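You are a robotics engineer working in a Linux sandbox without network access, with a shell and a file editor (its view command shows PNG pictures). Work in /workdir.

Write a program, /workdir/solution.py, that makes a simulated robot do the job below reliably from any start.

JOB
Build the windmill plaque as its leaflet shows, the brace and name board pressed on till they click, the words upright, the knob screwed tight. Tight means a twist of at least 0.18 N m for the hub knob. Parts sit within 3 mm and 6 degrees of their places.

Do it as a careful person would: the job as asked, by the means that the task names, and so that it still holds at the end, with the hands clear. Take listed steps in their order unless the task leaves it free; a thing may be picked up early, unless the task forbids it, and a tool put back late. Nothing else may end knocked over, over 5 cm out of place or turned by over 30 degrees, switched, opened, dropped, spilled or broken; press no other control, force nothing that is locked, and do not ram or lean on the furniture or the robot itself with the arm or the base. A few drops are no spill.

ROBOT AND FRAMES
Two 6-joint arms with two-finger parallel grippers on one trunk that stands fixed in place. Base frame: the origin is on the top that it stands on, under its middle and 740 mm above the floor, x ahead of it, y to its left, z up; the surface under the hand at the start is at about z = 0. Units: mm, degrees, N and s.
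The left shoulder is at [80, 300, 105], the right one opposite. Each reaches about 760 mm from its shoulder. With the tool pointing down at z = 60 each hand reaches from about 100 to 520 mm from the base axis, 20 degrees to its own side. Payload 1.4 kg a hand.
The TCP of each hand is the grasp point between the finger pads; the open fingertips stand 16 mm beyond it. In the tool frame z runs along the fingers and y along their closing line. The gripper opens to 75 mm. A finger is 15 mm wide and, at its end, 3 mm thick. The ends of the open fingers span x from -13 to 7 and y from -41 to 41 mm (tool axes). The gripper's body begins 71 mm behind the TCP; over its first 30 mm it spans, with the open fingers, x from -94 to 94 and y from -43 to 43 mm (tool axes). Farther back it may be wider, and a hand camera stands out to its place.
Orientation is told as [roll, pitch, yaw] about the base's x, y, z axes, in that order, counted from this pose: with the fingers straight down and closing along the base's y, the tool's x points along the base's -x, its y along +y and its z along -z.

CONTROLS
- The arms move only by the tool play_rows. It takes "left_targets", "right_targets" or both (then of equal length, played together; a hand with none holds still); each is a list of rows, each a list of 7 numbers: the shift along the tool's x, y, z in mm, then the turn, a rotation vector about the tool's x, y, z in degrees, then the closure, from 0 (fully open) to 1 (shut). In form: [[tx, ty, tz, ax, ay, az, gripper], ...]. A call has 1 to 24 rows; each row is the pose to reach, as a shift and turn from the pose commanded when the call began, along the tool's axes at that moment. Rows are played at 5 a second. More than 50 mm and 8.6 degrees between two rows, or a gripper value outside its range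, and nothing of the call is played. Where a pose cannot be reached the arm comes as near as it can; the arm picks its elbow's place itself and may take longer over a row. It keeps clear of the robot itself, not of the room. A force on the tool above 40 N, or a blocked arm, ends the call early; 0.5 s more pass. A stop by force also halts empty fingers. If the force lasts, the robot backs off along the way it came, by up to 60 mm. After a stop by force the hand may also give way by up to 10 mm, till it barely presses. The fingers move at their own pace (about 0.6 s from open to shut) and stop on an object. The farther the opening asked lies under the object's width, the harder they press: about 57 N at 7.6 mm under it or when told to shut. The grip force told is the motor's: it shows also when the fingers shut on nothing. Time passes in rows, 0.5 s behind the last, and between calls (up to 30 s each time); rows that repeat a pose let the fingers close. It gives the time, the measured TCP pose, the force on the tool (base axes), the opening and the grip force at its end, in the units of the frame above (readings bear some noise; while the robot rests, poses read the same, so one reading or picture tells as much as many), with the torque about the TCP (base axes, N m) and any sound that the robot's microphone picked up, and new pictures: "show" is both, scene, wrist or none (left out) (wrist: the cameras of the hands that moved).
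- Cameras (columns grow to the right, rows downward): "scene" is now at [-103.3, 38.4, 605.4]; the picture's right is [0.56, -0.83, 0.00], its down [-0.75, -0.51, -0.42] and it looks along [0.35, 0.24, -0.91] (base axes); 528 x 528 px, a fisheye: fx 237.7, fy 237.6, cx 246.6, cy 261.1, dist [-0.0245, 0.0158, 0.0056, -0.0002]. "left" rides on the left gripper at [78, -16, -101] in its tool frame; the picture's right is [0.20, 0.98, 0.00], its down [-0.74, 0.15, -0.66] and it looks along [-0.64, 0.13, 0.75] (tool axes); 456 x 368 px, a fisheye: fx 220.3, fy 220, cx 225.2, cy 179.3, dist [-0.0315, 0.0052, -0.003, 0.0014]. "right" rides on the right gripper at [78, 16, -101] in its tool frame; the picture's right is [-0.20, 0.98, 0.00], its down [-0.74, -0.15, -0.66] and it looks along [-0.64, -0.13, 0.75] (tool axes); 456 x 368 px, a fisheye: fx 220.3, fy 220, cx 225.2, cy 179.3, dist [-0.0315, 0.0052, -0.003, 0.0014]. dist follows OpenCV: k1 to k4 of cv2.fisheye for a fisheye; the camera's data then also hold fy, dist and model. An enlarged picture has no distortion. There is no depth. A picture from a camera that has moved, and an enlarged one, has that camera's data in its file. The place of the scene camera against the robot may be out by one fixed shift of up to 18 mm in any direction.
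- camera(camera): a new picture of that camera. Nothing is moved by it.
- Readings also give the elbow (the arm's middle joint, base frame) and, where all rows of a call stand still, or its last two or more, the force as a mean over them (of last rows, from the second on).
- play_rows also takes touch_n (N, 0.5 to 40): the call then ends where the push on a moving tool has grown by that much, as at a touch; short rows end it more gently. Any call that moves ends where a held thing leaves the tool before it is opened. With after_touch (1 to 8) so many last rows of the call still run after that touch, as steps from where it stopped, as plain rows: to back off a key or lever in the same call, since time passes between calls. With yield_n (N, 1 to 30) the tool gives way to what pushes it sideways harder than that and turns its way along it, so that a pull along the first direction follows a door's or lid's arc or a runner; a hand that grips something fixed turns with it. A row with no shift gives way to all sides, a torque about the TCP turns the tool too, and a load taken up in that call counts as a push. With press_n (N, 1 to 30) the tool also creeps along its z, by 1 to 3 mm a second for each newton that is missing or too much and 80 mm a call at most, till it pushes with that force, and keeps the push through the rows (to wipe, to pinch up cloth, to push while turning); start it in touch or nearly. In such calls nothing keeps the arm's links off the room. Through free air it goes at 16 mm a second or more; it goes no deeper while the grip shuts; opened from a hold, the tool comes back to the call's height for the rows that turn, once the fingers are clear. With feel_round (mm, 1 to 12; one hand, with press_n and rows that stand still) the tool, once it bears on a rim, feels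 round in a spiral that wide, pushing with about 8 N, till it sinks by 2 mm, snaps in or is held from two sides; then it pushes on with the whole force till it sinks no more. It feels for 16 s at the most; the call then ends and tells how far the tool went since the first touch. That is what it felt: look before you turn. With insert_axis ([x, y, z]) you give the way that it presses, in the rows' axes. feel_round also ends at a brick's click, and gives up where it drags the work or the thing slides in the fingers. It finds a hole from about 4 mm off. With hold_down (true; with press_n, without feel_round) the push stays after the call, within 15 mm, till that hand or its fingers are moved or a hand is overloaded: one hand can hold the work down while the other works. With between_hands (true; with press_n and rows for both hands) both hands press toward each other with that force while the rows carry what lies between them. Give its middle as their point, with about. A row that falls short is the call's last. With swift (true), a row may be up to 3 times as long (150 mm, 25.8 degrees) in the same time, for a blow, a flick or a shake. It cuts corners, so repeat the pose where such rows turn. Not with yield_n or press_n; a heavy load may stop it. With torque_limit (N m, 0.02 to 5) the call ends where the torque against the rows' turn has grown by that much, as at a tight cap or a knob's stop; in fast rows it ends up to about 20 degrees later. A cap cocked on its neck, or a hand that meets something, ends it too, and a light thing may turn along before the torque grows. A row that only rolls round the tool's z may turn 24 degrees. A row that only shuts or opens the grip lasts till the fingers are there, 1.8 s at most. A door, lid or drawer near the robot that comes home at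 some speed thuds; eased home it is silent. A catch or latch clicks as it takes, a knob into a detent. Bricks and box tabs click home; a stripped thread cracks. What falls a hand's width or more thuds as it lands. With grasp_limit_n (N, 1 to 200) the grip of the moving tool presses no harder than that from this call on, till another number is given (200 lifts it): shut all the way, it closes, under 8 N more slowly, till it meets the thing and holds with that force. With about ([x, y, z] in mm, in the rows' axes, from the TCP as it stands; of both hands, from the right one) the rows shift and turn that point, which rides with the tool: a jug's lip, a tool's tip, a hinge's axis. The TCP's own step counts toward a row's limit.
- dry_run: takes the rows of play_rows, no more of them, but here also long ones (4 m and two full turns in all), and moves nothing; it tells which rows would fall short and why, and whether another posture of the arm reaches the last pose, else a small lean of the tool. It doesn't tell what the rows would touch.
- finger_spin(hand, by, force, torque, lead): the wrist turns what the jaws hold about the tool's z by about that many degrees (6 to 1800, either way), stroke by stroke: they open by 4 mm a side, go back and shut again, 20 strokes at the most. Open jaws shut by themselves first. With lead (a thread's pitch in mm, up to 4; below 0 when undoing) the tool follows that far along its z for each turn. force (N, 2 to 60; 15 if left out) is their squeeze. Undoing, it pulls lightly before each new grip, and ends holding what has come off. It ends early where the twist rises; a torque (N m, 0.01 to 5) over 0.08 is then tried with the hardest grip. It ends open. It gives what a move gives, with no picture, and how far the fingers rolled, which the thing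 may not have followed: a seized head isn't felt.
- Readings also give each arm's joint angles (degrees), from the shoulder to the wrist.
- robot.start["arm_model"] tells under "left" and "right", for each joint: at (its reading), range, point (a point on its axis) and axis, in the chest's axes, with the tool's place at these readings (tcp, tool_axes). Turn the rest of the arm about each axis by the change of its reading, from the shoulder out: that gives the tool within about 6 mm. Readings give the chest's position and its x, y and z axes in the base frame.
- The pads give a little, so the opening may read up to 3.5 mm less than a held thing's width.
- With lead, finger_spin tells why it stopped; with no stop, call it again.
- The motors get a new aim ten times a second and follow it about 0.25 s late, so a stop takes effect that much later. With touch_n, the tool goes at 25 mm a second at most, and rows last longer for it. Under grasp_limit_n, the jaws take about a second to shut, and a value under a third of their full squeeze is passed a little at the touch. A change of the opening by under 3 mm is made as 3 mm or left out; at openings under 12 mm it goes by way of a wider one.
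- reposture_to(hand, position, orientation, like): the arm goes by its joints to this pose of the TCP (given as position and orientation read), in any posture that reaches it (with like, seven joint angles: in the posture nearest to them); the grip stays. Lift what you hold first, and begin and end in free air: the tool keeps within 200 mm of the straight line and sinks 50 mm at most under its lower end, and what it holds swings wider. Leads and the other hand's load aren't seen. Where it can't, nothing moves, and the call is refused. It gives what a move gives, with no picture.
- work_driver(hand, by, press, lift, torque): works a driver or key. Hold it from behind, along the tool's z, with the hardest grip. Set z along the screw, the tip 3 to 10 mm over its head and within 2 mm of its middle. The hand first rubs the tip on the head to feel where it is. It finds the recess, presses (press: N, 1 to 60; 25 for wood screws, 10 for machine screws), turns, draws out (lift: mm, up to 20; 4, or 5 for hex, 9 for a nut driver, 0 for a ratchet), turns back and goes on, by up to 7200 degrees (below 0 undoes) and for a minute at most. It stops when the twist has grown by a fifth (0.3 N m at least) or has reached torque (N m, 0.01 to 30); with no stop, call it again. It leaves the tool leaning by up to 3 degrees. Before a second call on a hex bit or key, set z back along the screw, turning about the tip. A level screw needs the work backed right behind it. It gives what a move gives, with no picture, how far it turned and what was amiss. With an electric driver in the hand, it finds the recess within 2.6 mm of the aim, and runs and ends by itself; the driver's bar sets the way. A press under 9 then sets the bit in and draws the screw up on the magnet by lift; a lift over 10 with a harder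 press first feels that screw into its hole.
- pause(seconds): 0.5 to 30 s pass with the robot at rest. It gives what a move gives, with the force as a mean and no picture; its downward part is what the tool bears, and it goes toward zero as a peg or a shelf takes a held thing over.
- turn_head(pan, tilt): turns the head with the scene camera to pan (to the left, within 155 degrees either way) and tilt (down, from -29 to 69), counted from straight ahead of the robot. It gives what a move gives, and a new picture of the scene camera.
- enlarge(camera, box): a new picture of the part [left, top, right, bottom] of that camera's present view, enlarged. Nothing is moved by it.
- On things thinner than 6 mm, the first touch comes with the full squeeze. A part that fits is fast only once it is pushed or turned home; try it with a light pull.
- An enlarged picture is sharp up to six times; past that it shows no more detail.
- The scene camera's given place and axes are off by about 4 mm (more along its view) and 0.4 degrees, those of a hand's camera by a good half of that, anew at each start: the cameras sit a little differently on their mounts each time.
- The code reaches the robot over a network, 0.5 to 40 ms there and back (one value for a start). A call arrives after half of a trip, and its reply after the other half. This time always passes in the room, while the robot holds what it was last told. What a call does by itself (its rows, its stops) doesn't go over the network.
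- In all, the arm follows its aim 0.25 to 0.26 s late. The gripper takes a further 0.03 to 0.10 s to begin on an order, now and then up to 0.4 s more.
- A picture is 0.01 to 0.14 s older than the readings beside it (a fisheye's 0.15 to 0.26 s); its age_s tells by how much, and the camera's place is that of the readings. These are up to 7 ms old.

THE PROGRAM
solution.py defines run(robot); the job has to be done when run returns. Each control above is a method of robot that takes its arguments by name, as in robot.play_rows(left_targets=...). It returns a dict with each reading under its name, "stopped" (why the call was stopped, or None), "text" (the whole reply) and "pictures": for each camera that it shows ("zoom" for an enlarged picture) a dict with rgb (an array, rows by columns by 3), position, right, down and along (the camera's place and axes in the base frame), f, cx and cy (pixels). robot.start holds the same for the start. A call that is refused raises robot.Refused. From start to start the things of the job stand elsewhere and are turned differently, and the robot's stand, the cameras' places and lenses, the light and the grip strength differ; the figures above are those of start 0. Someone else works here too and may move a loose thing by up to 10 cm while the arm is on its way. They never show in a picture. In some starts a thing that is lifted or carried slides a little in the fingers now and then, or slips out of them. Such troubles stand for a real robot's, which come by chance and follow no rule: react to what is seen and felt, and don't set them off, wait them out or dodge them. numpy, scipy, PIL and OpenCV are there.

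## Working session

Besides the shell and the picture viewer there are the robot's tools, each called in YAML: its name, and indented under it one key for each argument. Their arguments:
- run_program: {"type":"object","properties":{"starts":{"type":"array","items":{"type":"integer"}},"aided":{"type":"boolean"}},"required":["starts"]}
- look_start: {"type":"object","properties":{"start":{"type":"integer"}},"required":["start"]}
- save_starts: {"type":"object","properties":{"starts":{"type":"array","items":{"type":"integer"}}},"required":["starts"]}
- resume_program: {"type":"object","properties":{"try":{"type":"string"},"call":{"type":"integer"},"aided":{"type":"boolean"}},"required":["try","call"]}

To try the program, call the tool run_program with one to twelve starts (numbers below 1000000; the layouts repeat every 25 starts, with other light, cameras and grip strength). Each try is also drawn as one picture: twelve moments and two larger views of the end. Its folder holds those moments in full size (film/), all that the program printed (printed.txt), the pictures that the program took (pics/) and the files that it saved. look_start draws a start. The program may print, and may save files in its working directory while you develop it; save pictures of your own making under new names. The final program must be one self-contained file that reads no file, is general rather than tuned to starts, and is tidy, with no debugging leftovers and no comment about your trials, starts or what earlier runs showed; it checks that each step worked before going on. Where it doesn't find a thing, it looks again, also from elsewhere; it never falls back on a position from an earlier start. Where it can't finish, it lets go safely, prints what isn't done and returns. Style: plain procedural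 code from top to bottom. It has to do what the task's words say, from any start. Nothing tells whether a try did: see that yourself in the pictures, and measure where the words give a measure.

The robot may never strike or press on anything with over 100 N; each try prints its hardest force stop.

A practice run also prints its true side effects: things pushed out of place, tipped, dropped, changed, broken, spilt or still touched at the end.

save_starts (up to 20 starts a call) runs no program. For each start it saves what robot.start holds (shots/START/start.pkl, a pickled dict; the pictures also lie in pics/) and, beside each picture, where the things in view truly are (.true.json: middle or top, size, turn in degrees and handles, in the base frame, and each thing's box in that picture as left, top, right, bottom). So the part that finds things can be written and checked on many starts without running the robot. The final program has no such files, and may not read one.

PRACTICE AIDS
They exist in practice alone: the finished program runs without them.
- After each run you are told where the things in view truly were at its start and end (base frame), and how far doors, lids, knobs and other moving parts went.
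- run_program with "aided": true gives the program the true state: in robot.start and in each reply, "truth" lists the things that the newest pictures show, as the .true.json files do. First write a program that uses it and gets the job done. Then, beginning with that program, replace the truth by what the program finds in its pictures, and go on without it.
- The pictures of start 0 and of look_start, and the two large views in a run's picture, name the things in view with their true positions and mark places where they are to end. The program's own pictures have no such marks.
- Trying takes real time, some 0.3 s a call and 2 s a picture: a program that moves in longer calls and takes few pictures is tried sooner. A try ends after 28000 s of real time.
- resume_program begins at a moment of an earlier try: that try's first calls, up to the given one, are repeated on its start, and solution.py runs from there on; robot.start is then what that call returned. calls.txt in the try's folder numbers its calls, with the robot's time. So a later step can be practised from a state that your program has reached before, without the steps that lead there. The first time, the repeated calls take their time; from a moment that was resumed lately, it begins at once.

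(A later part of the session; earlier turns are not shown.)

```bash
cd /workdir; cat dev/src/50_look.py dev/src/55_find.py
```

```text
# ---------------------------------------------------------------- looking

FIXED = spread(*[1e-3] * 6)
LYING = spread(0.7, 0.7, 0.05, 0.02, 0.02, 0.2)


def act(cell, control, **arguments):
    reply = getattr(cell["robot"], control)(**arguments)
    record(control, arguments, reply)  # dbg
    if "left_position" in reply:
        cell["reading"] = reply
    cell["heard"] += str(reply.get("heard") or "")
    return reply


def snap(cell, camera):
    return picture(act(cell, "camera", camera=camera)["pictures"][camera], cell["gains"][camera])


def close_up(cell, camera, pic, points, least=65):
    """An enlarged picture of the part of the camera's picture where these points lie."""
    pixels = project(pic, points)
    size = np.array(pic["rgb"].shape[1::-1])
    half = int(np.clip(np.ptp(pixels, axis=0).max() / 2 + 12, least, 125))
    middle = np.clip((pixels.min(axis=0) + pixels.max(axis=0)) / 2, half, size - half).astype(int)
    reply = act(cell, "enlarge", camera=camera, box=[*(middle - half).tolist(), *(middle + half).tolist()])
    return {**picture(reply["pictures"]["zoom"], cell["gains"][camera].copy()), "pose": pic["pose"]}


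def corners_of(item):
    return carry(item["pose"], np.vstack(item["body"]["corners"]))


def level(pose, z):
    return shift(*pose[:2, 3], z) @ turn(z=heading(pose))


def ground(cell, points):
    """The height of the table, the mat or the plaque under these points."""
    on_mat = (np.abs(carry(inv(cell["mat"]["pose"]), points)[..., :2]) < MAT_HALF).all(axis=-1)
    on_plaque = (np.abs(carry(inv(cell["plaque"]["pose"]), points)[..., :2]) < PLAQUE_HALF).all(axis=-1)
    return np.where(on_plaque, PLAQUE_TOP, MAT_TOP * on_mat)


def set_plaque(cell, pose):
    """Notes where the plaque lies, with all that is mounted on it."""
    cell["plaque"].update(pose=level(pose, PLAQUE_TOP), spread=LYING)
    for part in cell["mounted"]:
        part["pose"] = cell["plaque"]["pose"] @ part["sits"]


def robot_blockers(cell, hands):
    pieces = stand_pieces() + [piece for hand in hands for piece in arm_pieces(cell, hand)]
    return [(shape(pieces), np.eye(4), 14.0)]


def sure(item, least=0.55):
    return item["seen"] > 10 and item["match"] > least


def register(cell, shot, loose_camera):
    """Places the camera on the mat and the plaque; where the plaque is not found at its place, it is sought anew."""
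    others = cell["mounted"] + cell["loose"]
    best = None
    for doubt, plaque_spread in ((1, LYING), (9, LYING), (1, spread(35, 35, 0.05, 0.02, 0.02, 8))):
        trial = {**shot, "pics": [dict(shot["pics"][0])], "spread": doubt * shot["spread"]}
        mat, plaque = dict(cell["mat"]), {**cell["plaque"], "spread": plaque_spread}
        if plaque_spread is LYING:
            fit(trial, [mat, plaque], others, [trial] * loose_camera)
        else:
            fit(trial, [mat], [plaque, *others], [trial])
            fit(trial, [mat, plaque], cell["loose"], [plaque, plaque, plaque])
            fit(trial, [mat, plaque], cell["loose"], [plaque])
        doubts = [item["seen"] * max(0.0, least - item["match"]) for item, least in ((mat, 0.35), (plaque, 0.55))]
        score = mat["seen"] * mat["match"] + plaque["seen"] * plaque["match"]
        note("register", doubt, [(i["seen"], round(i["match"], 2)) for i in (mat, plaque)])  # dbg
        if best is None or score > 1.2 * best[0] + 10:
            best = score, trial["pose"], plaque["pose"], sum(doubts)
        if best[3] < 8:
            break
    return best[1:]


def wrist_shot(cell, hand, focus=None):
    """Takes a picture with the hand's camera, and an enlarged one of the focus points."""
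    arm, joints = cell["arms"][hand], joints_now(cell, hand)
    moved = gap(arm["looked from"], tool_at(arm, joints))
    kept = np.ones(len(ERROR_SIZES))
    kept[LOCAL] = 0.97 * math.exp(-(np.linalg.norm(moved[:3]) + 3 * np.linalg.norm(moved[3:])) / 200)
    arm["error"] = kept * arm["error"]
    arm["spread"] = np.outer(kept, kept) * arm["spread"] + np.diag((1.0003 - kept ** 2) * ERROR_SIZES ** 2)
    tool = tool_at(arm, joints)
    camera = tool @ arm["mount"]
    slopes = np.array([gap(camera, tool_at(arm, joints, arm["error"] + step) @ arm["mount"])
                       for step in 0.01 * np.eye(len(ERROR_SIZES))]).T / 0.01
    pics = [{**snap(cell, hand), "pose": camera}]
    if focus is not None:
        pics.append(close_up(cell, hand, pics[0], focus))
    return {"pics": pics, "pose": camera, "spread": slopes @ arm["spread"] @ slopes.T, "slopes": slopes, "hand": hand}


def blockers_at(cell, hand, camera):
    """The hand, the rest of the robot, and last what the hand holds."""
    arm = cell["arms"][hand]
    tool = camera @ inv(arm["mount"])
    blockers = [(gripper_body(width_now(cell, hand)), tool, 1.2), *robot_blockers(cell, [OTHER[hand]])]
    return blockers + ([(BODY[arm["load"]], tool @ arm["grip"], 2.0)] if arm["load"] else [])


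def place_camera(cell, shot):
    """Finds where the hand's camera truly is, and lets the arm's error follow."""
    keep("place_camera", cell, shot)  # dbg
    hand = shot["hand"]
    arm = cell["arms"][hand]
    expected, doubt = shot["pose"], shot["spread"]
    shot["blockers"] = blockers_at(cell, hand, expected)
    camera, plaque_pose, misfit = register(cell, shot, 2 if np.trace(doubt[3:, 3:]) > 2 else 1)
    if misfit > 25:
        raise Trouble("the mat and the plaque are not where they were")
    set_plaque(cell, plaque_pose)
    aim(shot, camera)
    shot["blockers"] = blockers_at(cell, hand, camera)
    shot["prior"] = expected
    fit(shot, [dict(cell["mat"]), cell["plaque"]], cell["mounted"] + cell["loose"], reaches=(4, 3, 3))
    set_plaque(cell, cell["plaque"]["pose"])
    shot["spread"] = shot["spread"] + spread(0.1, 0.1, 0.1, 0.03, 0.03, 0.03)
    gain = arm["spread"] @ shot["slopes"].T @ np.linalg.inv(doubt)
    for _ in range(3):
        arm["error"] = arm["error"] + gain @ gap(tool_now(cell, hand) @ arm["mount"], shot["pose"])
    arm["spread"] = arm["spread"] - gain @ (0.98 * doubt - 0.98 * shot["spread"]) @ gain.T
    arm["looked from"] = tool_now(cell, hand)
    note("camera", hand, gap(expected, shot["pose"]), "plaque", cell["plaque"]["seen"], cell["plaque"]["match"])  # dbg


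def look(cell, hand, focus=None):
    shot = wrist_shot(cell, hand, focus)
    place_camera(cell, shot)
    return shot


def find_fingers(cell, shot):
    """Finds how the camera sits on the hand, from the outline of the fingers."""
    hand = shot["hand"]
    arm = cell["arms"][hand]
    view = {"pics": [dict(pic) for pic in shot["pics"]], "spread": arm["mount spread"], "blockers": []}
    aim(view, arm["mount"])
    fingers = thing("fingers", np.eye(4), FIXED, fingers_body(width_now(cell, hand)))
    fit(view, [fingers], rough=[view])
    note("fingers", hand, fingers["match"], gap(arm["mount"], view["pose"]))  # dbg
    if not sure(fingers, 0.45):
        raise Trouble(f"the {hand} camera does not show the fingers")
    arm["mount"], arm["mount spread"] = view["pose"], view["spread"] + spread(0.3, 0.3, 0.3, 0.03, 0.03, 0.03)


# ---------------------------------------------------------------- finding the things on the table

def surroundings(cell):
    """The corners of the part of the table that the work is kept to."""
    middle = cell["mat"]["pose"][:2, 3]
    return np.array([-70.0, middle[1] - 620]), middle + [270, 600]


def in_the_way(cell, shot, paint):
    """What hides a loose part of this colour in the shot, or cannot be told from it."""
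    plaque = cell["plaque"]
    return [*shot["blockers"], (cell["leaflet"]["body"], cell["leaflet"]["pose"], 6.0),
            (plaque["body"] if paint == "white" else FITTINGS, plaque["pose"], 2.5),
            *[(part["body"], part["pose"], 2.5) for part in cell["mounted"]]]


def on_a_step(cell, kind, pose, margin=4.0):
    points = carry(pose, SKIN[kind])
    return np.ptp(ground(cell, points + margin * unit(points - points.mean(axis=0)))) > 1


def ways_to_lie(cell, kind, pose):
    """How a part may lie about this pose: level, or tipped over the edge of the mat or the plaque that it is on."""
    pose = level(pose, ground(cell, pose[:3, 3]))
    if not on_a_step(cell, kind, pose):
        return [thing(kind, pose, spread(2.5, 2.5, 0.3, 0.5, 0.5, 4))]
    heights = ground(cell, carry(pose, 1.2 * SKIN[kind]))
    board, half = (cell["plaque"], PLAQUE_HALF) if heights.max() > MAT_TOP else (cell["mat"], MAT_HALF)
    place = carry(inv(board["pose"]), pose[:3, 3])
    axis = np.argmax(np.abs(place[:2]) - half)
    outward = np.sign(place[axis]) * board["pose"][:3, axis]
    top = level(pose, board["pose"][2, 3])
    hinge = shift(*top[:3, 3] + (half[axis] - abs(place[axis])) * outward)
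    parts = [thing(kind, level(pose, z), spread(3, 3, 0.3, 0.5, 0.5, 4)) for z in np.unique(heights)]
    for angle in (6, 12, 22, 32, 42):
        tipped = hinge @ turn(*angle * np.cross(UP, outward)) @ inv(hinge) @ top
        sunk = heights.min() - carry(tipped, SKIN[kind])[:, 2].min()
        if abs(sunk) < 5:
            parts.append(thing(kind, shift(z=sunk) @ tipped, spread(3, 3, 1.5, 4, 4, 4)))
    return parts


def fit_lying(cell, shot, kind, pose, others):
    """A part fitted from a rough pose."""
    trials = ways_to_lie(cell, kind, pose)
    for trial in trials:
        fit({**shot, "spread": FIXED}, [trial], others, [trial])
    return max(trials, key=lambda trial: trial["match"] - 0.04 * (lean(trial["pose"]) > 2))


def appraise(cell, shot, pic, part):
    """Notes how well a part's colour fills its outline, how much of it shows, and the area that this explains."""
    blockers = in_the_way(cell, shot, PAINT[part["kind"]])
    part["fill"], part["shown"], area, _ = search(pic, part["kind"], [part["pose"]], 3, blockers)
    part["merit"], part["sharp"] = part["fill"] * area, sharpness(pic, part["pose"][:3, 3])
    return part


def identify(cell, shot, pic, place, kinds, radius=30):
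    """The part of one of these kinds that the picture shows around a place, or None."""
    blockers = in_the_way(cell, shot, PAINT[kinds[0]])
    lying = shift(*place[:2], ground(cell, place))
    guesses = []
    for kind in kinds:
        poses = [lying @ turn(z=yaw) for yaw in range(0, PERIOD[kind], 5 if kind == "wheel" else 10)]
        score, shown, area, pose = search(pic, kind, poses, radius, blockers)
        note("guess", kind, pose[:2, 3], round(score, 2), round(shown, 2))  # dbg
        if shown > 0.6 and score > 0.12 * shown:
            guesses.append((score * area, kind, pose))
    others = [cell["plaque"], *cell["mounted"]]
    parts = [appraise(cell, shot, pic, fit_lying(cell, shot, kind, pose, others))
             for _, kind, pose in sorted(guesses, key=lambda guess: -guess[0])[:2]]
    for part in parts: note("fitted", part["kind"], part["pose"][:3, 3], heading(part["pose"]), lean(part["pose"]), part["seen"], part["match"], part["fill"], part["shown"], part["merit"])  # dbg
    parts = [part for part in parts if sure(part, 0.5) and part["fill"] > max(0.2, 1 - part["match"]) * part["shown"]]
    return max(parts, key=lambda part: part["merit"], default=None)


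def footprint(part, eye, low, size, cell):
    return shadow(part["body"], part["pose"], eye, low, size, 15.0, cell) > 0.3


def notice(cell, shot, pic):
    """Notes the loose parts that the picture shows, and strikes off those that it should show but does not."""
    keep("notice", cell, shot, pic)  # dbg
    view, eye = {**shot, "pics": [pic]}, pic["pose"][:3, 3]
    low, high = surroundings(cell)
    size = 3.0
    for paint in ("black", "red", "white"):
        points, pixels, known = top_view(pic, low, high, 15.0, size, in_the_way(cell, shot, paint))
        free = (sample(pic["paints"][paint], pixels) > 0.5) & known
        cell["unseen"][paint] = np.where(known, 0.0, cell["unseen"][paint])
        noted = [(part, footprint(part, eye, low, known.shape, size))
                 for part in cell["loose"] if PAINT[part["kind"]] == paint]
        for part, own in noted:
            if known[own].sum() > 0.9 * own.sum() and sharpness(pic, part["pose"][:3, 3]) > 0.8 * part["sharp"]:
                appraise(cell, shot, pic, part)
            if known[own].sum() > 0.5 * own.sum() and free[own].sum() < 0.15 * known[own].sum():
                note("gone", part["kind"], part["pose"][:3, 3])  # dbg
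                strike(cell, part)
        kinds = [kind for kind in PARTS if PAINT[kind] == paint]
        solid = cv2.morphologyEx(free.astype(np.uint8), cv2.MORPH_OPEN, np.ones((2, 2), np.uint8))
        _, blobs, sizes, _ = cv2.connectedComponentsWithStats(grown(solid, 1).astype(np.uint8))
        for blob in 1 + np.argsort(-sizes[1:, cv2.CC_STAT_AREA]):
            while 300 < (left := (blobs == blob) & free).sum() * size ** 2 < 12000:
                middle = (points[left].min(axis=0) + points[left].max(axis=0)) / 2
                part = identify(cell, view, pic, middle, kinds, 20 + np.ptp(points[left], axis=0).max() / 4)
                own = part and footprint(part, eye, low, known.shape, size)
                if not part or (own & left).sum() * size ** 2 < 200:
                    cell["unseen"][paint][left] = 20.0
                    break
                free &= grown(own, 3) == 0
                rivals = [other for other, area in noted if (area & own).sum() > 0.15 * min(area.sum(), own.sum())]
                if all(part["merit"] > (0.9 if part["sharp"] > 0.8 * rival["sharp"] else 1.4) * rival["merit"]
                       for rival in rivals):
                    strike(cell, *rivals)
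                    cell["loose"].append(part)


def strike(cell, *parts):
    cell["loose"] = [other for other in cell["loose"] if not any(other is part for part in parts)]


def find_board(pic, kind, poses, radius, blockers):
    """The mat, the plaque or the leaflet, roughly."""
    score, shown, _, pose = search(pic, kind, poses, radius, blockers, 5.0)
    note("board", kind, pose[:2, 3], heading(pose), score, shown)  # dbg
    if score < 0.25 * shown or shown < 0.25:
        raise Trouble(f"the {kind} is not to be seen")
    return thing(kind, pose, spread(6, 6, 0.05, 0.02, 0.02, 2.5))


def scene_shot(cell, towards):
    pan = math.degrees(math.atan2(towards[1], towards[0] + 350))
    pic = picture(act(cell, "turn_head", pan=pan, tilt=60.0)["pictures"]["scene"], cell["gains"]["scene"])
    return {"pics": [pic], "pose": pic["pose"], "blockers": robot_blockers(cell, HANDS),
            "spread": spread(10, 10, 10, 0.4, 0.4, 0.4)}


def find_mat(cell, shot):
    """Fits the mat; that fixes the frame in which all else is placed."""
    keep("find_mat", cell, shot)  # dbg
    pic = shot["pics"][0]
    poses = [shift(330, 0, MAT_TOP) @ turn(z=yaw) for yaw in range(-30, 31, 3)]
    mat = find_board(pic, "mat", poses, 350, shot["blockers"])
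    view = {**shot, "pics": [dict(pic)], "spread": spread(0.1, 0.1, 10, 0.3, 0.3, 0.01)}
    rim = thing("rim", mat["pose"], mat["spread"], MAT_RIM)
    fit(view, [rim], rough=[rim, view, rim])
    note("mat", rim["pose"][:2, 3], heading(rim["pose"]), rim["seen"], rim["match"])  # dbg
    if not sure(rim, 0.4):
        raise Trouble("the mat's edges are not to be seen")
    cell["mat"] = thing("mat", level(rim["pose"], MAT_TOP), FIXED)


def find_plaque(cell, shot):
    """Places the scene camera on the mat, and finds the plaque and the leaflet."""
    keep("find_plaque", cell, shot)  # dbg
    mat, wide, close = dict(cell["mat"]), *shot["pics"]
    fit(shot, [thing("rim", mat["pose"], FIXED, MAT_RIM)], rough=[shot, shot])
    leaflet = find_board(wide, "leaflet", [mat["pose"] @ shift(MAT_HALF[0] + 30, 0, -MAT_TOP)], 40, shot["blockers"])
    poses = [level(mat["pose"], PLAQUE_TOP) @ turn(z=yaw) for yaw in range(0, 180, 4)]
    rough = find_board(wide, "plaque", poses, 200, [*shot["blockers"], (leaflet["body"], leaflet["pose"], 10.0)])
    view = {**shot, "pics": [close], "spread": FIXED}
    trials = [{**rough, "pose": rough["pose"] @ turn(z=yaw)} for yaw in (0, 180)]
    for trial in trials:
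        fit(view, [trial], rough=[trial, trial])
        hub = carry(trial["pose"], at_height(circle(14, HUB_X), HUB_TOP / 2))
        trial["hub"] = sample(close["paints"]["white"], project(close, hub)[None]).mean()
    plaque = min(trials, key=lambda trial: trial["hub"])
    leaflet["spread"] = spread(15, 20, 0.05, 0.02, 0.02, 2)
    fit({**shot, "spread": FIXED}, [leaflet], rough=[leaflet, leaflet])
    before = shot["pose"]
    shot["spread"] = spread(3, 6, 5, 0.3, 0.3, 0.3)
    fit(shot, [mat], [plaque], [shot], reaches=(3,))
    plaque.update(pose=level(shot["pose"] @ inv(before) @ plaque["pose"], PLAQUE_TOP),
                  spread=spread(3, 3, 0.05, 0.02, 0.02, 1))
    shot["spread"] = spread(3, 3, 5, 0.3, 0.3, 0.3)
    fit(shot, [mat, plaque], rough=[plaque], reaches=(5, 4, 3, 3))
    note("plaque", plaque["pose"][:2, 3], heading(plaque["pose"]), plaque["match"], [t["hub"] for t in trials], mat["match"], "leaflet", leaflet["pose"][:2, 3], leaflet["match"])  # dbg
    if not sure(plaque, 0.3):
        raise Trouble("the plaque is not to be seen")
    cell["plaque"], cell["leaflet"] = plaque, leaflet
    set_plaque(cell, plaque["pose"])
```

```bash
cd /workdir; cat dev/src/60_move.py dev/src/65_plan.py
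```

```text
# ---------------------------------------------------------------- moving

def play(cell, hand, poses, trust=math.inf, **options):
    """Plays poses as the readings should tell them.

    The arm trails its command: what the readings miss the last pose by is made up for in later moves, as far as it
    is trusted to be no touch. With no trust, a touch is expected and a stop is no trouble.
    """
    arm = cell["arms"][hand]
    travelled = np.linalg.norm(gap(arm["aim"], poses[-1]) * [1, 1, 1, 3, 3, 3])
    for first in range(0, len(poses), 20):
        part = poses[first:first + 20]
        rows = [[*gap(np.eye(4), inv(arm["aim"]) @ pose).tolist(), arm["closure"]] for pose in part]
        reply = act(cell, "play_rows", **{hand + "_targets": rows}, **options)
        arm["aim"] = told_tool(reply, hand) if reply["stopped"] else part[-1]
        if reply["stopped"]:
            note("stopped", reply["stopped"], reply[hand + "_force"])  # dbg
            if trust:
                raise Trouble(f"the {hand} arm was stopped")
            return reply
    miss = gap(arm["aim"], told_tool(reply, hand))
    size = np.linalg.norm(miss[:3]) + 1e-6
    arm["aim"] = nudged(arm["aim"], miss * min(1.0, trust / size, 1.0 if size > 3 else 0.35 + travelled / 120))
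    note("lag", hand, miss, len(poses))  # dbg
    return reply


def told_for(arm, tool):
    joints = None if tool is None else readings_for(arm, tool)
    if joints is None:
        raise Trouble(f"the {arm['hand']} arm does not reach")
    return chain(arm["hand"], joints)[2]


def line(start, end, stride):
    step = gap(start, end)
    count = math.ceil(max(np.linalg.norm(step[:3]) / stride, np.linalg.norm(step[3:]) / 5, 1))
    return [nudged(start, step * (i + 1) / count) for i in range(count)]


def glide(cell, hand, tool, stride=15.0, trust=math.inf, **options):
    """Moves the tool straight to a true pose."""
    arm = cell["arms"][hand]
    poses = line(arm["aim"], told_for(arm, tool), stride)
    return play(cell, hand, poses + poses[-1:], trust, **options)


def settle(cell, hand, tool, within=1.2):
    """Glides to a pose near other things, and again till the readings agree."""
    for _ in range(4):
        glide(cell, hand, tool, 8.0, 0.8)
        miss = np.linalg.norm(gap(tool_now(cell, hand), tool) * [1, 1, 0.6, 1, 1, 1])
        if miss < within:
            return
    if miss > 4:
        raise Trouble(f"the {hand} arm does not get there")


def set_fingers(cell, hand, opening):
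    arm = cell["arms"][hand]
    arm["closure"] = float(np.clip(1 - opening / FULL_OPENING, 0, 1))
    play(cell, hand, [arm["aim"]] * 3, 0.0)


def reach(arm, tool, margin=0.0):
    """The joint readings for a true pose, if they keep this margin to their limits."""
    joints = readings_for(arm, tool)
    if joints is not None and (joints > JOINT_LOW + margin).all() and (joints < JOINT_HIGH - margin).all():
        return joints
    return None


def outward(hand, point):
    return unit((np.asarray(point) - [60.0, 300.0 * SIDE[hand], 0.0]) * [1, 1, 0])


def leaning_out(arm, tool, most=45):
    """The pose itself, or else the nearest one within reach that points farther out; None if there is none."""
    way = outward(arm["hand"], tool[:3, 3])
    for angle in range(0, most + 1, 3):
        pose = nudged(tool, angle * np.r_[-0.7 * way, np.cross(way, UP)])
        if reach(arm, pose, 1.0) is not None:
            return pose
    return None


def obstacles(cell, hand, but=()):
    things = [cell["plaque"], cell["leaflet"], *cell["mounted"], *cell["loose"]]
    robot = shape(stand_pieces() + arm_pieces(cell, OTHER[hand]))
    return [(robot, np.eye(4)), *[(item["body"], item["pose"]) for item in things
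                                  if not any(item is other for other in but)]]


def clearance(cell, points, solids, most=30.0):
    """How near points come to the solids, and to the border of the room that is known to be free."""
    low, high = surroundings(cell)
    border = min((points[:, 1] - low[1]).min() + 50, (high[0] - points[:, 0]).min() + 90)
    return min(border, *[distance(points, body, pose, most) for body, pose in solids])


def swept_points(cell, hand, joints):
    """Points all over the hand, its load and the elbow at these joint readings."""
    arm = cell["arms"][hand]
    points = gripper_points(max(width_now(cell, hand), FULL_OPENING * (1 - arm["closure"])))
    if arm["load"]:
        points = np.vstack([points, carry(arm["grip"], SKIN[arm["load"]])])
    elbow = carry(base_error(arm["error"]), chain(hand, joints + arm["error"][:6])[0][2])
    return np.vstack([carry(tool_at(arm, joints), points), elbow + at_height(circle(75, sides=8), 0)])


def joint_path(hand, stops, stride=30.0):
    """Joint angles along straight lines between the stops, at most a row apart."""
    path = [stops[0]]
    for start, end in zip(stops, stops[1:]):
        poses = [chain(hand, joints)[2] for joints in np.linspace(start, end, 7)]
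        steps = np.array([gap(*pair) for pair in zip(poses, poses[1:])])
        longest = max(np.linalg.norm(steps[:, :3], axis=1).max() / stride, np.linalg.norm(steps[:, 3:], axis=1).max() / 7)
        path += list(np.linspace(start, end, math.ceil(6 * longest + 0.01) + 1)[1:])
    return path


def route(cell, hand, start, end):
    """The stops of the lowest path between two sets of joint readings that keeps clear of everything."""
    arm, solids = cell["arms"][hand], obstacles(cell, hand)

    def room(joints):
        points = swept_points(cell, hand, joints)
        return min(clearance(cell, points, solids, 18.0), (points[:, 2] - ground(cell, points)).min() - 12)

    def raised(joints, height, pull):
        tool = tool_at(arm, joints)
        way = outward(hand, tool[:3, 3])
        radius = (tool[:2, 3] - [60.0, 300.0 * SIDE[hand]]) @ way[:2]
        pose = leaning_out(arm, shift(*height * UP + pull * (260 - radius) * way) @ tool)
        return joints if pose is None else readings_for(arm, pose)

    wanted = min(15.0, room(start) - 1, room(end) - 1)
    rise = tool_at(arm, end)[2, 3] - tool_at(arm, start)[2, 3]
    routes = []
    for height, pull in ((None, 0), (0, 0), (25, 0), (50, 0), (80, 0), (50, 1), (110, 0), (110, 1)):
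        stops = [start, end]
        if height is not None:
            heights = height + max(rise, 0), height + max(-rise, 0)
            stops[1:1] = [raised(start, heights[0], 0), raised(start, heights[0], pull),
                          raised(end, heights[1], pull), raised(end, heights[1], 0)]
        routes.append((min(room(joints) for joints in joint_path(hand, stops, 18.0)), stops))
        if routes[-1][0] >= wanted:
            break
    least, stops = max(routes, key=lambda entry: entry[0])
    note("route", hand, len(routes), least, wanted)  # dbg
    if least < min(wanted, 4.0) - 2:
        raise Trouble(f"the {hand} arm has no free way")
    return stops


def follow(cell, hand, stops):
    stops = [stops[0]] + [end for start, end in zip(stops, stops[1:]) if np.abs(end - start).max() > 0.01]
    poses = [chain(hand, joints)[2] for joints in joint_path(hand, stops)]
    play(cell, hand, poses[1:] + poses[-1:] * 2)


def joints_aimed_at(cell, hand):
    joints = joints_for(hand, cell["arms"][hand]["aim"])
    return joints_now(cell, hand) if joints is None else joints


def travel(cell, hand, tool):
    """Takes the tool to a true pose, over what is in between; the other arm makes room first."""
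    rest(cell, OTHER[hand])
    arm = cell["arms"][hand]
    end = None if tool is None else reach(arm, tool)
    if end is None:
        raise Trouble(f"the {hand} arm does not reach")
    arm["resting"] = False
    follow(cell, hand, route(cell, hand, joints_aimed_at(cell, hand), end))


def resting_joints(hand):
    swing = 15.0 if hand == "left" else -10.0
    return joints_for(hand, shift(60.0, 300.0 * SIDE[hand], 160.0) @ turn(z=swing) @ shift(190.0) @ DOWN)


def rest(cell, hand):
    arm = cell["arms"][hand]
    if not arm["resting"]:
        stops = joints_aimed_at(cell, hand), resting_joints(hand)
        follow(cell, hand, route(cell, hand, *stops) if "plaque" in cell else stops)
        arm["resting"] = True


# ---------------------------------------------------------------- planning grips
#
# A grip is the pose of a part in the tool's axes.

# For each kind: its width, the fingertips' height over its bottom, and the (x, heading, cost) of each hold on it.
ROUND = [(0.0, yaw, 0.0) for yaw in range(0, 360, 30)]
SAIL_HOLDS = [(-22.0, 0.0, 0.0), (-15.0, 180.0, 3.0)]
HOLDS = {"leg": (14.0, 2.0, [(-30.0, 0.0, 0.0), (-30.0, 180.0, 3.0), (15.0, 0.0, 8.0), (15.0, 180.0, 8.0)]),
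         "brace": (14.0, 2.0, [(0.0, 0.0, 0.0), (0.0, 180.0, 0.0)]),
         "name board": (28.0, 2.0, [(0.0, 0.0, 0.0), (0.0, 180.0, 0.0)]),
         "wheel": (55.0, 6.5, [(0.0, yaw + 22.5, 0.0) for yaw in range(0, 360, 45)]),
         "red sail": (10.0, 2.0, SAIL_HOLDS), "silver sail": (10.0, 2.0, SAIL_HOLDS),
         "cover": (56.0, 2.0, ROUND), "knob": (28.0, 7.0, ROUND)}
HOVER = 50.0


def grips_for(kind):
    """All (cost, grip): the tool may slant about the fingers' closing line, and lean a little across it."""
    width, height, holds = HOLDS[kind]
    fingertip = FINGERTIP * [kind != "knob", 1, 1]
    opened = np.vstack([gripper_points(width + extra) for extra in (7, 14)])
    grips = []
    for (x, yaw, cost), slant, tip in itertools.product(holds, (0, 12, -12, 24, -24, 32, -32), (0, 7, -7)):
        lift = 6.4 * abs(math.sin(math.radians(slant))) + (width / 2 + 8) * abs(math.sin(math.radians(tip)))
        tool = shift(x, 0, height + lift) @ turn(z=yaw) @ DOWN @ turn(y=slant) @ turn(x=tip) @ shift(*-fingertip)
        room = distance(carry(tool, opened), BODY[kind], np.eye(4))
        if room > 0.9:
            grips.append((cost + slant ** 2 / 60 + 3.0 * abs(tip) + 4 * max(0.0, 2.5 - room), inv(tool)))
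    return sorted(grips, key=lambda entry: entry[0])


GRIPS = {kind: grips_for(kind) for kind in PARTS}


def over(arm, tool, height=HOVER):
    """The pose from which the tool comes down to this one."""
    return leaning_out(arm, shift(*height * unit(UP - tool[:3, 2])) @ tool, 24)


def effort(arm, tool, headroom=0.0):
    """What it costs to bring the tool to a pose and this far above it: more near the joints' limits."""
    poses = [tool, shift(z=headroom) @ tool] if headroom else [tool]
    joints = [reach(arm, pose, 2.5) for pose in poses]
    if any(each is None for each in joints):
        return math.inf
    margins = np.minimum(JOINT_HIGH - joints, joints - JOINT_LOW).min(axis=0)
    return (np.maximum(12 - margins, 0) ** 2).sum() / 8 + abs(joints[0][5]) / 60


def crowding(cell, hand, kind, tool, solids):
    """What it costs that the opened hand comes near other things on its last way down."""
    above = over(cell["arms"][hand], tool)
    if above is None:
        return math.inf
    opening = HOLDS[kind][0] + 12
    points = gripper_points(opening)
    fingers, rest_of_hand = points[points[:, 2] > -20], points[points[:, 2] <= -20]
    poses = [tool, *line(tool, above, 17.0)]
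    near = clearance(cell, np.vstack([carry(pose, fingers) for pose in poses]), solids, 8.0)
    bulk = np.vstack([carry(pose, rest_of_hand) for pose in poses])
    screw = carry(cell["plaque"]["pose"], [[HUB_X, 0.0, SCREW_TOP]])
    tips = carry(tool, fingers)
    near = min(near, clearance(cell, bulk, solids, 14.0) - 6, distance(screw, gripper_body(opening), tool) - 3,
               (bulk[:, 2] - ground(cell, bulk)).min() - 10)
    sunk = max(0.0, (ground(cell, tips) + 1.0 - tips[:, 2]).max())
    return math.inf if near < -1 or sunk > 5 else max(0.0, 4 - near) ** 2 + 2 * sunk


def grip_costs(cell, hand, kind, pose, headroom=0.0):
    return np.array([effort(cell["arms"][hand], pose @ inv(grip), headroom) for _, grip in GRIPS[kind]])


def cheapest(cell, kind, options, limit=math.inf):
    """The cheapest of the options (cost, hand, grip's number, poses of the part, details) once crowding counts."""
    best = limit, None
    for option in sorted(options, key=lambda option: option[0]):
        cost, hand, number, stays = option[:4]
        if cost >= best[0]:
            break
        for pose, solids in stays:
            cost += crowding(cell, hand, kind, pose @ inv(GRIPS[kind][number][1]), solids) if cost < best[0] else 0
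        if cost < best[0]:
            best = cost, option
    return best


def direct_plan(cell, part, seats):
    """(cost, hand, grip, seat) for the best way to take a part straight to one of the seats."""
    kind, options = part["kind"], []
    own = np.array([cost for cost, _ in GRIPS[kind]])
    for hand in HANDS:
        solids = obstacles(cell, hand, [part])
        costs = own + grip_costs(cell, hand, kind, part["pose"]) + cell["failed"][hand]
        if kind == "knob":
            costs[own > 0] = math.inf
        for seat in seats if np.isfinite(costs).any() else ():
            pose = cell["plaque"]["pose"] @ seat
            total = costs + grip_costs(cell, hand, kind, pose, LEAD[kind] + 8)
            options += [(cost, hand, number, [(part["pose"], solids), (pose, solids)], seat)
                        for number, cost in enumerate(total)]
    cost, option = cheapest(cell, kind, options)
    return (cost, option[1], GRIPS[kind][option[2]][1], option[4]) if option else (math.inf, None, None, None)


def free_spots(cell, part):
    """Level poses between the arms in which the part could be put down with room around it, the best first."""
    kind, solids, spots = part["kind"], obstacles(cell, "left", [part])[1:], []
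    stand = (shape(stand_pieces()), np.eye(4))
    middle = cell["plaque"]["pose"][1, 3] / 4
    for x, y in itertools.product(range(100, 460, 30), range(-360, 361, 30)):
        spot = shift(x, y, ground(cell, np.array([x, y, 0.0])))
        cost = math.hypot(x - 220, y - middle) / 40 + 2 * (spot[2, 3] < 1)
        if spot[2, 3] <= MAT_TOP:
            spots.append((cost, spot))
    for cost, spot in sorted(spots, key=lambda entry: entry[0]):
        for yaw in range(0, 360 if PERIOD[kind] > 90 else 1, 30):
            pose = spot @ turn(z=yaw)
            if (not on_a_step(cell, kind, pose, 14.0)
                    and clearance(cell, carry(pose, SKIN[kind]), [stand, *solids], 20.0) > 16):
                yield cost, pose


def relay_plan(cell, part, seats):
    """(cost, hand, grip, spot) for the best way to put a part where a hand can take it on to one of the seats."""
    kind, plaque = part["kind"], cell["plaque"]["pose"]
    own = np.array([cost for cost, _ in GRIPS[kind]])
    picks, places = [], []
    for hand in HANDS:
        solids = obstacles(cell, hand, [part])
        first = own + grip_costs(cell, hand, kind, part["pose"]) + cell["failed"][hand]
        last = own + np.min([grip_costs(cell, hand, kind, plaque @ seat, LEAD[kind] + 8) for seat in seats], axis=0)
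        for number in np.argsort(first)[:12]:
            if math.isfinite(first[number]):
                grip = GRIPS[kind][number][1]
                picks.append((first[number] + crowding(cell, hand, kind, part["pose"] @ inv(grip), solids), hand, grip))
        places += [(last[number], hand, GRIPS[kind][number][1]) for number in np.argsort(last)[:8]]
    picks, places = (sorted(entries, key=lambda entry: entry[0])[:8] for entries in (picks, places))
    best = math.inf, None, None, None
    for spot_cost, pose in free_spots(cell, part) if picks else ():
        if spot_cost + picks[0][0] + places[0][0] + 3 >= best[0]:
            break
        chosen = [min(((cost + effort(cell["arms"][hand], pose @ inv(grip), 20.0), hand, grip)
                       for cost, hand, grip in entries), key=lambda entry: entry[0]) for entries in (picks, places)]
        cost = spot_cost + chosen[0][0] + chosen[1][0]
        for _, hand, grip in chosen:
            if cost < best[0]:
                cost += crowding(cell, hand, kind, pose @ inv(grip), obstacles(cell, hand, [part]))
        if cost < best[0]:
            best = cost, chosen[0][1], chosen[0][2], pose
    return best
```

```bash
cd /workdir; cat dev/src/70_hand.py
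```

```text
# ---------------------------------------------------------------- handling parts

def lookout(cell, hand, target):
    """A pose from which the hand's camera has a free view of a point on the table, or None."""
    arm, way = cell["arms"][hand], outward(hand, target)
    swing = math.degrees(math.atan2(way[1], way[0]))
    solids = obstacles(cell, hand)
    for away, pitch in itertools.product((150, 200, 260), (0, 15, 30, 45)):
        tool = shift(*target) @ turn(z=swing) @ turn(y=-pitch) @ shift(z=away) @ DOWN
        if tool[2, 3] > 130 and reach(arm, tool, 3.0) is not None:
            if clearance(cell, swept_points(cell, hand, reach(arm, tool)), solids) > 25:
                return tool
    return None


def survey_from(cell, hand, tool):
    cell["arms"][hand]["closure"] = 0.0
    travel(cell, hand, tool)
    shot = look(cell, hand)
    notice(cell, shot, shot["pics"][0])


def survey(cell):
    """Looks over the table with the scene camera, the arms drawn back."""
    for hand in HANDS:
        rest(cell, hand)
    if "mat" not in cell:
        find_mat(cell, scene_shot(cell, [330.0, 0.0]))
    middle = cell["mat"]["pose"][:3, 3]
    shot = scene_shot(cell, middle)
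    wide = shot["pics"][0]
    for y in (0, -330, 330):
        shot["pics"].append(close_up(cell, "scene", wide, [middle + [-70, y, 0]], 105))
    tiles = shot["pics"][1:]
    shot["pics"] = shot["pics"][:2]
    find_plaque(cell, shot)
    for tile in tiles:
        notice(cell, shot, {**tile, "pose": shot["pose"]})


def get_bearings(cell, hand):
    """Finds the camera's place on the hand, and the arm's error."""
    target = cell["plaque"]["pose"][:3, 3]
    for pull in (0, 60, 120, 180, 240):
        tool = lookout(cell, hand, target - pull * outward(hand, target))
        if tool is not None:
            break
    cell["arms"][hand]["closure"] = 0.0
    travel(cell, hand, tool)
    shot = wrist_shot(cell, hand)
    mount = cell["arms"][hand]["mount"]
    tips = carry(shot["pose"] @ inv(mount), [[0, -42, 16], [0, 42, 16], [-30, 0, -20]])
    shot["pics"].append(close_up(cell, hand, shot["pics"][0], tips))
    find_fingers(cell, shot)
    shot = look(cell, hand)
    cell["arms"][hand]["knows its way"] = True
    notice(cell, shot, shot["pics"][0])


def hunt(cell, kind):
    """Looks at the places that are unseen or unexplained, till a part of this kind is found."""
    paint, low = PAINT[kind], surroundings(cell)[0]
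    for attempt in range(30):
        if any(part["kind"] == kind for part in cell["loose"]):
            return
        interest = cv2.GaussianBlur(cell["unseen"][paint].astype(np.float32), (0, 0), 14)
        if interest.max() < 0.12:
            cell["unseen"][paint][:] = 1.0
            survey(cell)
            continue
        row, column = np.unravel_index(interest.argmax(), interest.shape)
        target = np.r_[low + 3.0 * np.array([row, column]), MAT_TOP]
        note("hunt", kind, target, float(interest.max()))  # dbg
        for hand in HANDS if target[1] > 0 else HANDS[::-1]:
            tool = lookout(cell, hand, target)
            if tool is not None:
                survey_from(cell, hand, tool)
                break
        cell["unseen"][paint][max(row - 25, 0):row + 26, max(column - 25, 0):column + 26] = 0.0
    raise Trouble(f"no {kind} is to be found")


def holes_shown(shot, part):
    """How plainly a leg's holes show where they should be."""
    pic = shot["pics"][-1]
    edge = outline(pic, part["body"], part["pose"], shot["blockers"], 2.0)
    holes = edge["paint"] == "hole"
    return np.minimum(contrast(pic, edge, 2)[holes].max(axis=1), 8.0).sum() / 8 / max(holes.sum(), 1)


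def square_shown(shot, part):
    """How much brighter it is where the wheel's square hole should let the ground show than around that."""
    pic = shot["pics"][-1]
    points = carry(part["pose"], at_height(np.mgrid[-11:11:0.3, -11:11:0.3].reshape(2, -1).T, 0.0))
    points = points[~unseen(pic, points, shot["blockers"])]
    through = ~hidden(part["body"], part["pose"], pic["pose"][:3, 3], points - 0.1 * part["pose"][:3, 2])
    return likeness_of(through, sample(pic["rgb"], project(pic, points)[None])[0, :, 1])


def words_shown(shot, part):
    """How like its words the name board's face is."""
    pic = shot["pics"][-1]
    ink = np.array([[letter == "#" for letter in row] for row in WORDS])
    y, x = np.mgrid[6:-7:-2, -52.25:52:1.5]
    points = carry(part["pose"], at_height(np.c_[x.ravel(), y.ravel()], BAR_HEIGHT))
    shown = ~unseen(pic, points, shot["blockers"])
    colours = sample(cv2.GaussianBlur(pic["rgb"], (0, 0), 1.0), project(pic, points[shown])[None])[0] + 5
    return likeness_of(ink.ravel()[shown], colours[:, 1] / colours[:, 0])


def likeness_of(first, second):
    return np.corrcoef(first, second)[0, 1] if len(first) > 50 and first.std() * second.std() > 0 else 0.0


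FACING = {"leg": holes_shown, "wheel": square_shown, "name board": words_shown}


def set_facing(shot, part):
    """Tells which way round a part lies where its outline does not; gives how sure that is."""
    kind = part["kind"]
    if kind not in FACING:
        return 1.0
    other = {**part, "pose": part["pose"] @ turn(z=PERIOD[kind])}
    lead = part.get("facing", 0.0) + FACING[kind](shot, part) - FACING[kind](shot, other)
    note("facing", kind, FACING[kind](shot, part), FACING[kind](shot, other))  # dbg
    if lead < 0:
        part["pose"] = other["pose"]
    part["facing"] = abs(lead)
    return part["facing"]


def suspect(cell, place, radius):
    """Marks the table around a place as worth a look."""
    for paint, interest in cell["unseen"].items():
        row, column = (np.asarray(place[:2]) - surroundings(cell)[0]) / 3
        cv2.circle(interest, (round(column), round(row)), round(radius / 3), 5.0, -1)


def examine(cell, hand, part):
    """Looks closely at a part. Gives its pose as the hand has to go for it; raises Trouble if it is not there."""
    shot = look(cell, hand, corners_of(part))
    keep("examine", cell, shot, part)  # dbg
    kind, before, others = part["kind"], part["pose"], [cell["plaque"], *cell["mounted"]]
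    if "examined" not in part:
        notice(cell, shot, shot["pics"][0])
        near = [other for other in cell["loose"]
                if other["kind"] == kind and math.dist(other["pose"][:3, 3], before[:3, 3]) < 25]
        strike(cell, part, *near[:1])
        cell["loose"].append(part)
        part.update(fit_lying(cell, shot, kind, near[0]["pose"] if near else before, others))
    floor = ground(cell, carry(part["pose"], SKIN[kind])).max()
    if lean(part["pose"]) < 2 and abs(part["pose"][2, 3] - floor) < 2.5:
        part.update(pose=level(part["pose"], floor), spread=spread(2, 2, 0.15, 0.1, 0.1, 2))
    else:
        part["spread"] = spread(2, 2, 1.5, 3, 3, 2)
    seen = {**shot, "pics": [dict(pic) for pic in shot["pics"]]}
    fit(seen, [part], others, [part])
    note("examined", kind, part["pose"][:3, 3], heading(part["pose"]), lean(part["pose"]), part["seen"], part["match"], gap(shot["pose"], seen["pose"]))  # dbg
    if not sure(part, 0.5):
        strike(cell, part)
        suspect(cell, before[:3, 3], 130)
        notice(cell, shot, shot["pics"][0])
        raise Trouble(f"the {kind} is not where it was seen")
    set_facing(seen, part)
    part["examined"] = True
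    return shot["pose"] @ inv(seen["pose"]) @ part["pose"]


def see_load(cell, hand, shot):
    """Finds how the part sits in the fingers: as it was taken, or else slid and turned between the pads."""
    keep("see_load", cell, shot)  # dbg
    arm = cell["arms"][hand]
    kind, tool = arm["load"], shot["pose"] @ inv(arm["mount"])
    view = {**shot, "spread": FIXED, "blockers": shot["blockers"][:-1]}
    pads, pose, trials = tool @ shift(*FINGERTIP - 5 * UP), tool @ arm["first grip"], []
    for doubt in (spread(0.7, 0.5, 0.5, 1.0, 1.2, 1.0), spread(6, 1, 4, 5, 9, 3)):
        trials.append(thing(kind, pose, spread_about(pads, doubt, pose)))
        fit(view, trials[-1:], [cell["plaque"], *cell["mounted"]], trials[-1:])
        if sure(trials[-1], 0.8):
            break
    load = max(trials, key=lambda trial: trial["match"] + 0.12 * (trial is trials[0]))
    note("load", kind, [(t["seen"], round(t["match"], 2)) for t in trials], gap(arm["first grip"], inv(tool) @ load["pose"]))  # dbg
    if not sure(load, 0.4):
        raise Trouble(f"the {kind} does not sit in the fingers")
    arm["grip"] = inv(tool) @ load["pose"]
    if load is not trials[0]:
        arm["first grip"] = arm["grip"]


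def holds(cell, hand):
    return -6 < width_now(cell, hand) - HOLDS[cell["arms"][hand]["load"]][0] < 4


def check_held(cell, hand):
    if not holds(cell, hand):
        raise Trouble(f"the {cell['arms'][hand]['load']} is not in the {hand} hand")


def pick(cell, hand, part, grip):
    """Takes a part that has been examined, and lifts it a little."""
    arm, kind = cell["arms"][hand], part["kind"]
    opening = HOLDS[kind][0] + 14
    glide(cell, hand, over(arm, part["pose"] @ inv(grip), 25.0))
    before = part["pose"]
    tool = examine(cell, hand, part) @ inv(grip)
    if np.linalg.norm(gap(before, part["pose"])[3:]) > 20 or part.get("facing", 1.0) < 0.25:
        raise Trouble(f"it is not sure which way round the {kind} lies")
    points = carry(tool, gripper_points(opening))
    tool = shift(z=max(0.0, (ground(cell, points) + 1.0 - points[:, 2]).max())) @ tool
    arm["closure"] = 1 - opening / FULL_OPENING
    settle(cell, hand, over(arm, tool, 15.0), 2.0)
    settle(cell, hand, tool, 1.5)
    pose = examine(cell, hand, part)
    offset = gap(grip, inv(tool_now(cell, hand)) @ pose)
    if np.linalg.norm(offset[:3]) > 2.5:
        settle(cell, hand, pose @ inv(grip), 1.5)
        pose = examine(cell, hand, part)
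        offset = gap(grip, inv(tool_now(cell, hand)) @ pose)
    set_fingers(cell, hand, 0.0)
    strike(cell, part)
    arm["load"] = kind
    arm["grip"] = arm["first grip"] = nudged(grip, offset * [1, 0, 1, 0, 1, kind == "wheel"])
    note("picked", kind, offset, width_now(cell, hand))  # dbg
    check_held(cell, hand)
    glide(cell, hand, leaning_out(arm, shift(z=35) @ tool), 10.0)
    check_held(cell, hand)


def let_go(cell, hand):
    """Eases off, opens the fingers a little and draws them back."""
    arm, tool = cell["arms"][hand], tool_now(cell, hand)
    glide(cell, hand, tool, trust=0.0)
    set_fingers(cell, hand, HOLDS[arm["load"]][0] + 11)
    arm["load"] = None
    glide(cell, hand, over(arm, tool, 22.0), 8.0)
    arm["closure"] = 0.0
    glide(cell, hand, over(arm, tool))


def put_down(cell, hand, spot):
    arm = cell["arms"][hand]
    part = {**thing(arm["load"], spot, LYING), "merit": 0.0, "sharp": 0.0, "relayed": True}
    travel(cell, hand, over(arm, spot @ inv(arm["grip"]), 30.0))
    check_held(cell, hand)
    see_load(cell, hand, look(cell, hand))
    settle(cell, hand, shift(z=8) @ spot @ inv(arm["grip"]), 2.0)
    glide(cell, hand, shift(z=-1.0) @ spot @ inv(arm["grip"]), 5.0, 0.0)
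    cell["loose"].append(part)
    let_go(cell, hand)


def spot_for_load(cell, hand):
    """A free spot where the hand can put its load down, or None."""
    arm = cell["arms"][hand]
    solids = obstacles(cell, hand)
    for _, spot in free_spots(cell, {"kind": arm["load"]}):
        tool = spot @ inv(arm["grip"])
        if effort(arm, tool, 20.0) < 15 and crowding(cell, hand, arm["load"], tool, solids) < 15:
            return spot
    return None


def recover(cell, hand):
    """After trouble: draws the hand up, and puts down what it still holds."""
    arm = cell["arms"][hand]
    if arm["resting"]:
        return
    tool = tool_now(cell, hand)
    if arm["load"] and not holds(cell, hand):
        suspect(cell, tool[:3, 3], 150)
        arm["load"] = None
    if not arm["load"]:
        set_fingers(cell, hand, max(width_now(cell, hand) + 10, FULL_OPENING * (1 - arm["closure"])))
    glide(cell, hand, leaning_out(arm, shift(z=np.clip(ground(cell, tool[:3, 3]) + 110 - tool[2, 3], 0, 60)) @ tool), 10.0)
    if arm["load"]:
        spot = spot_for_load(cell, hand)
        if spot is None:
            raise Trouble(f"there is no room to put the {arm['load']} down")
        put_down(cell, hand, spot)
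```

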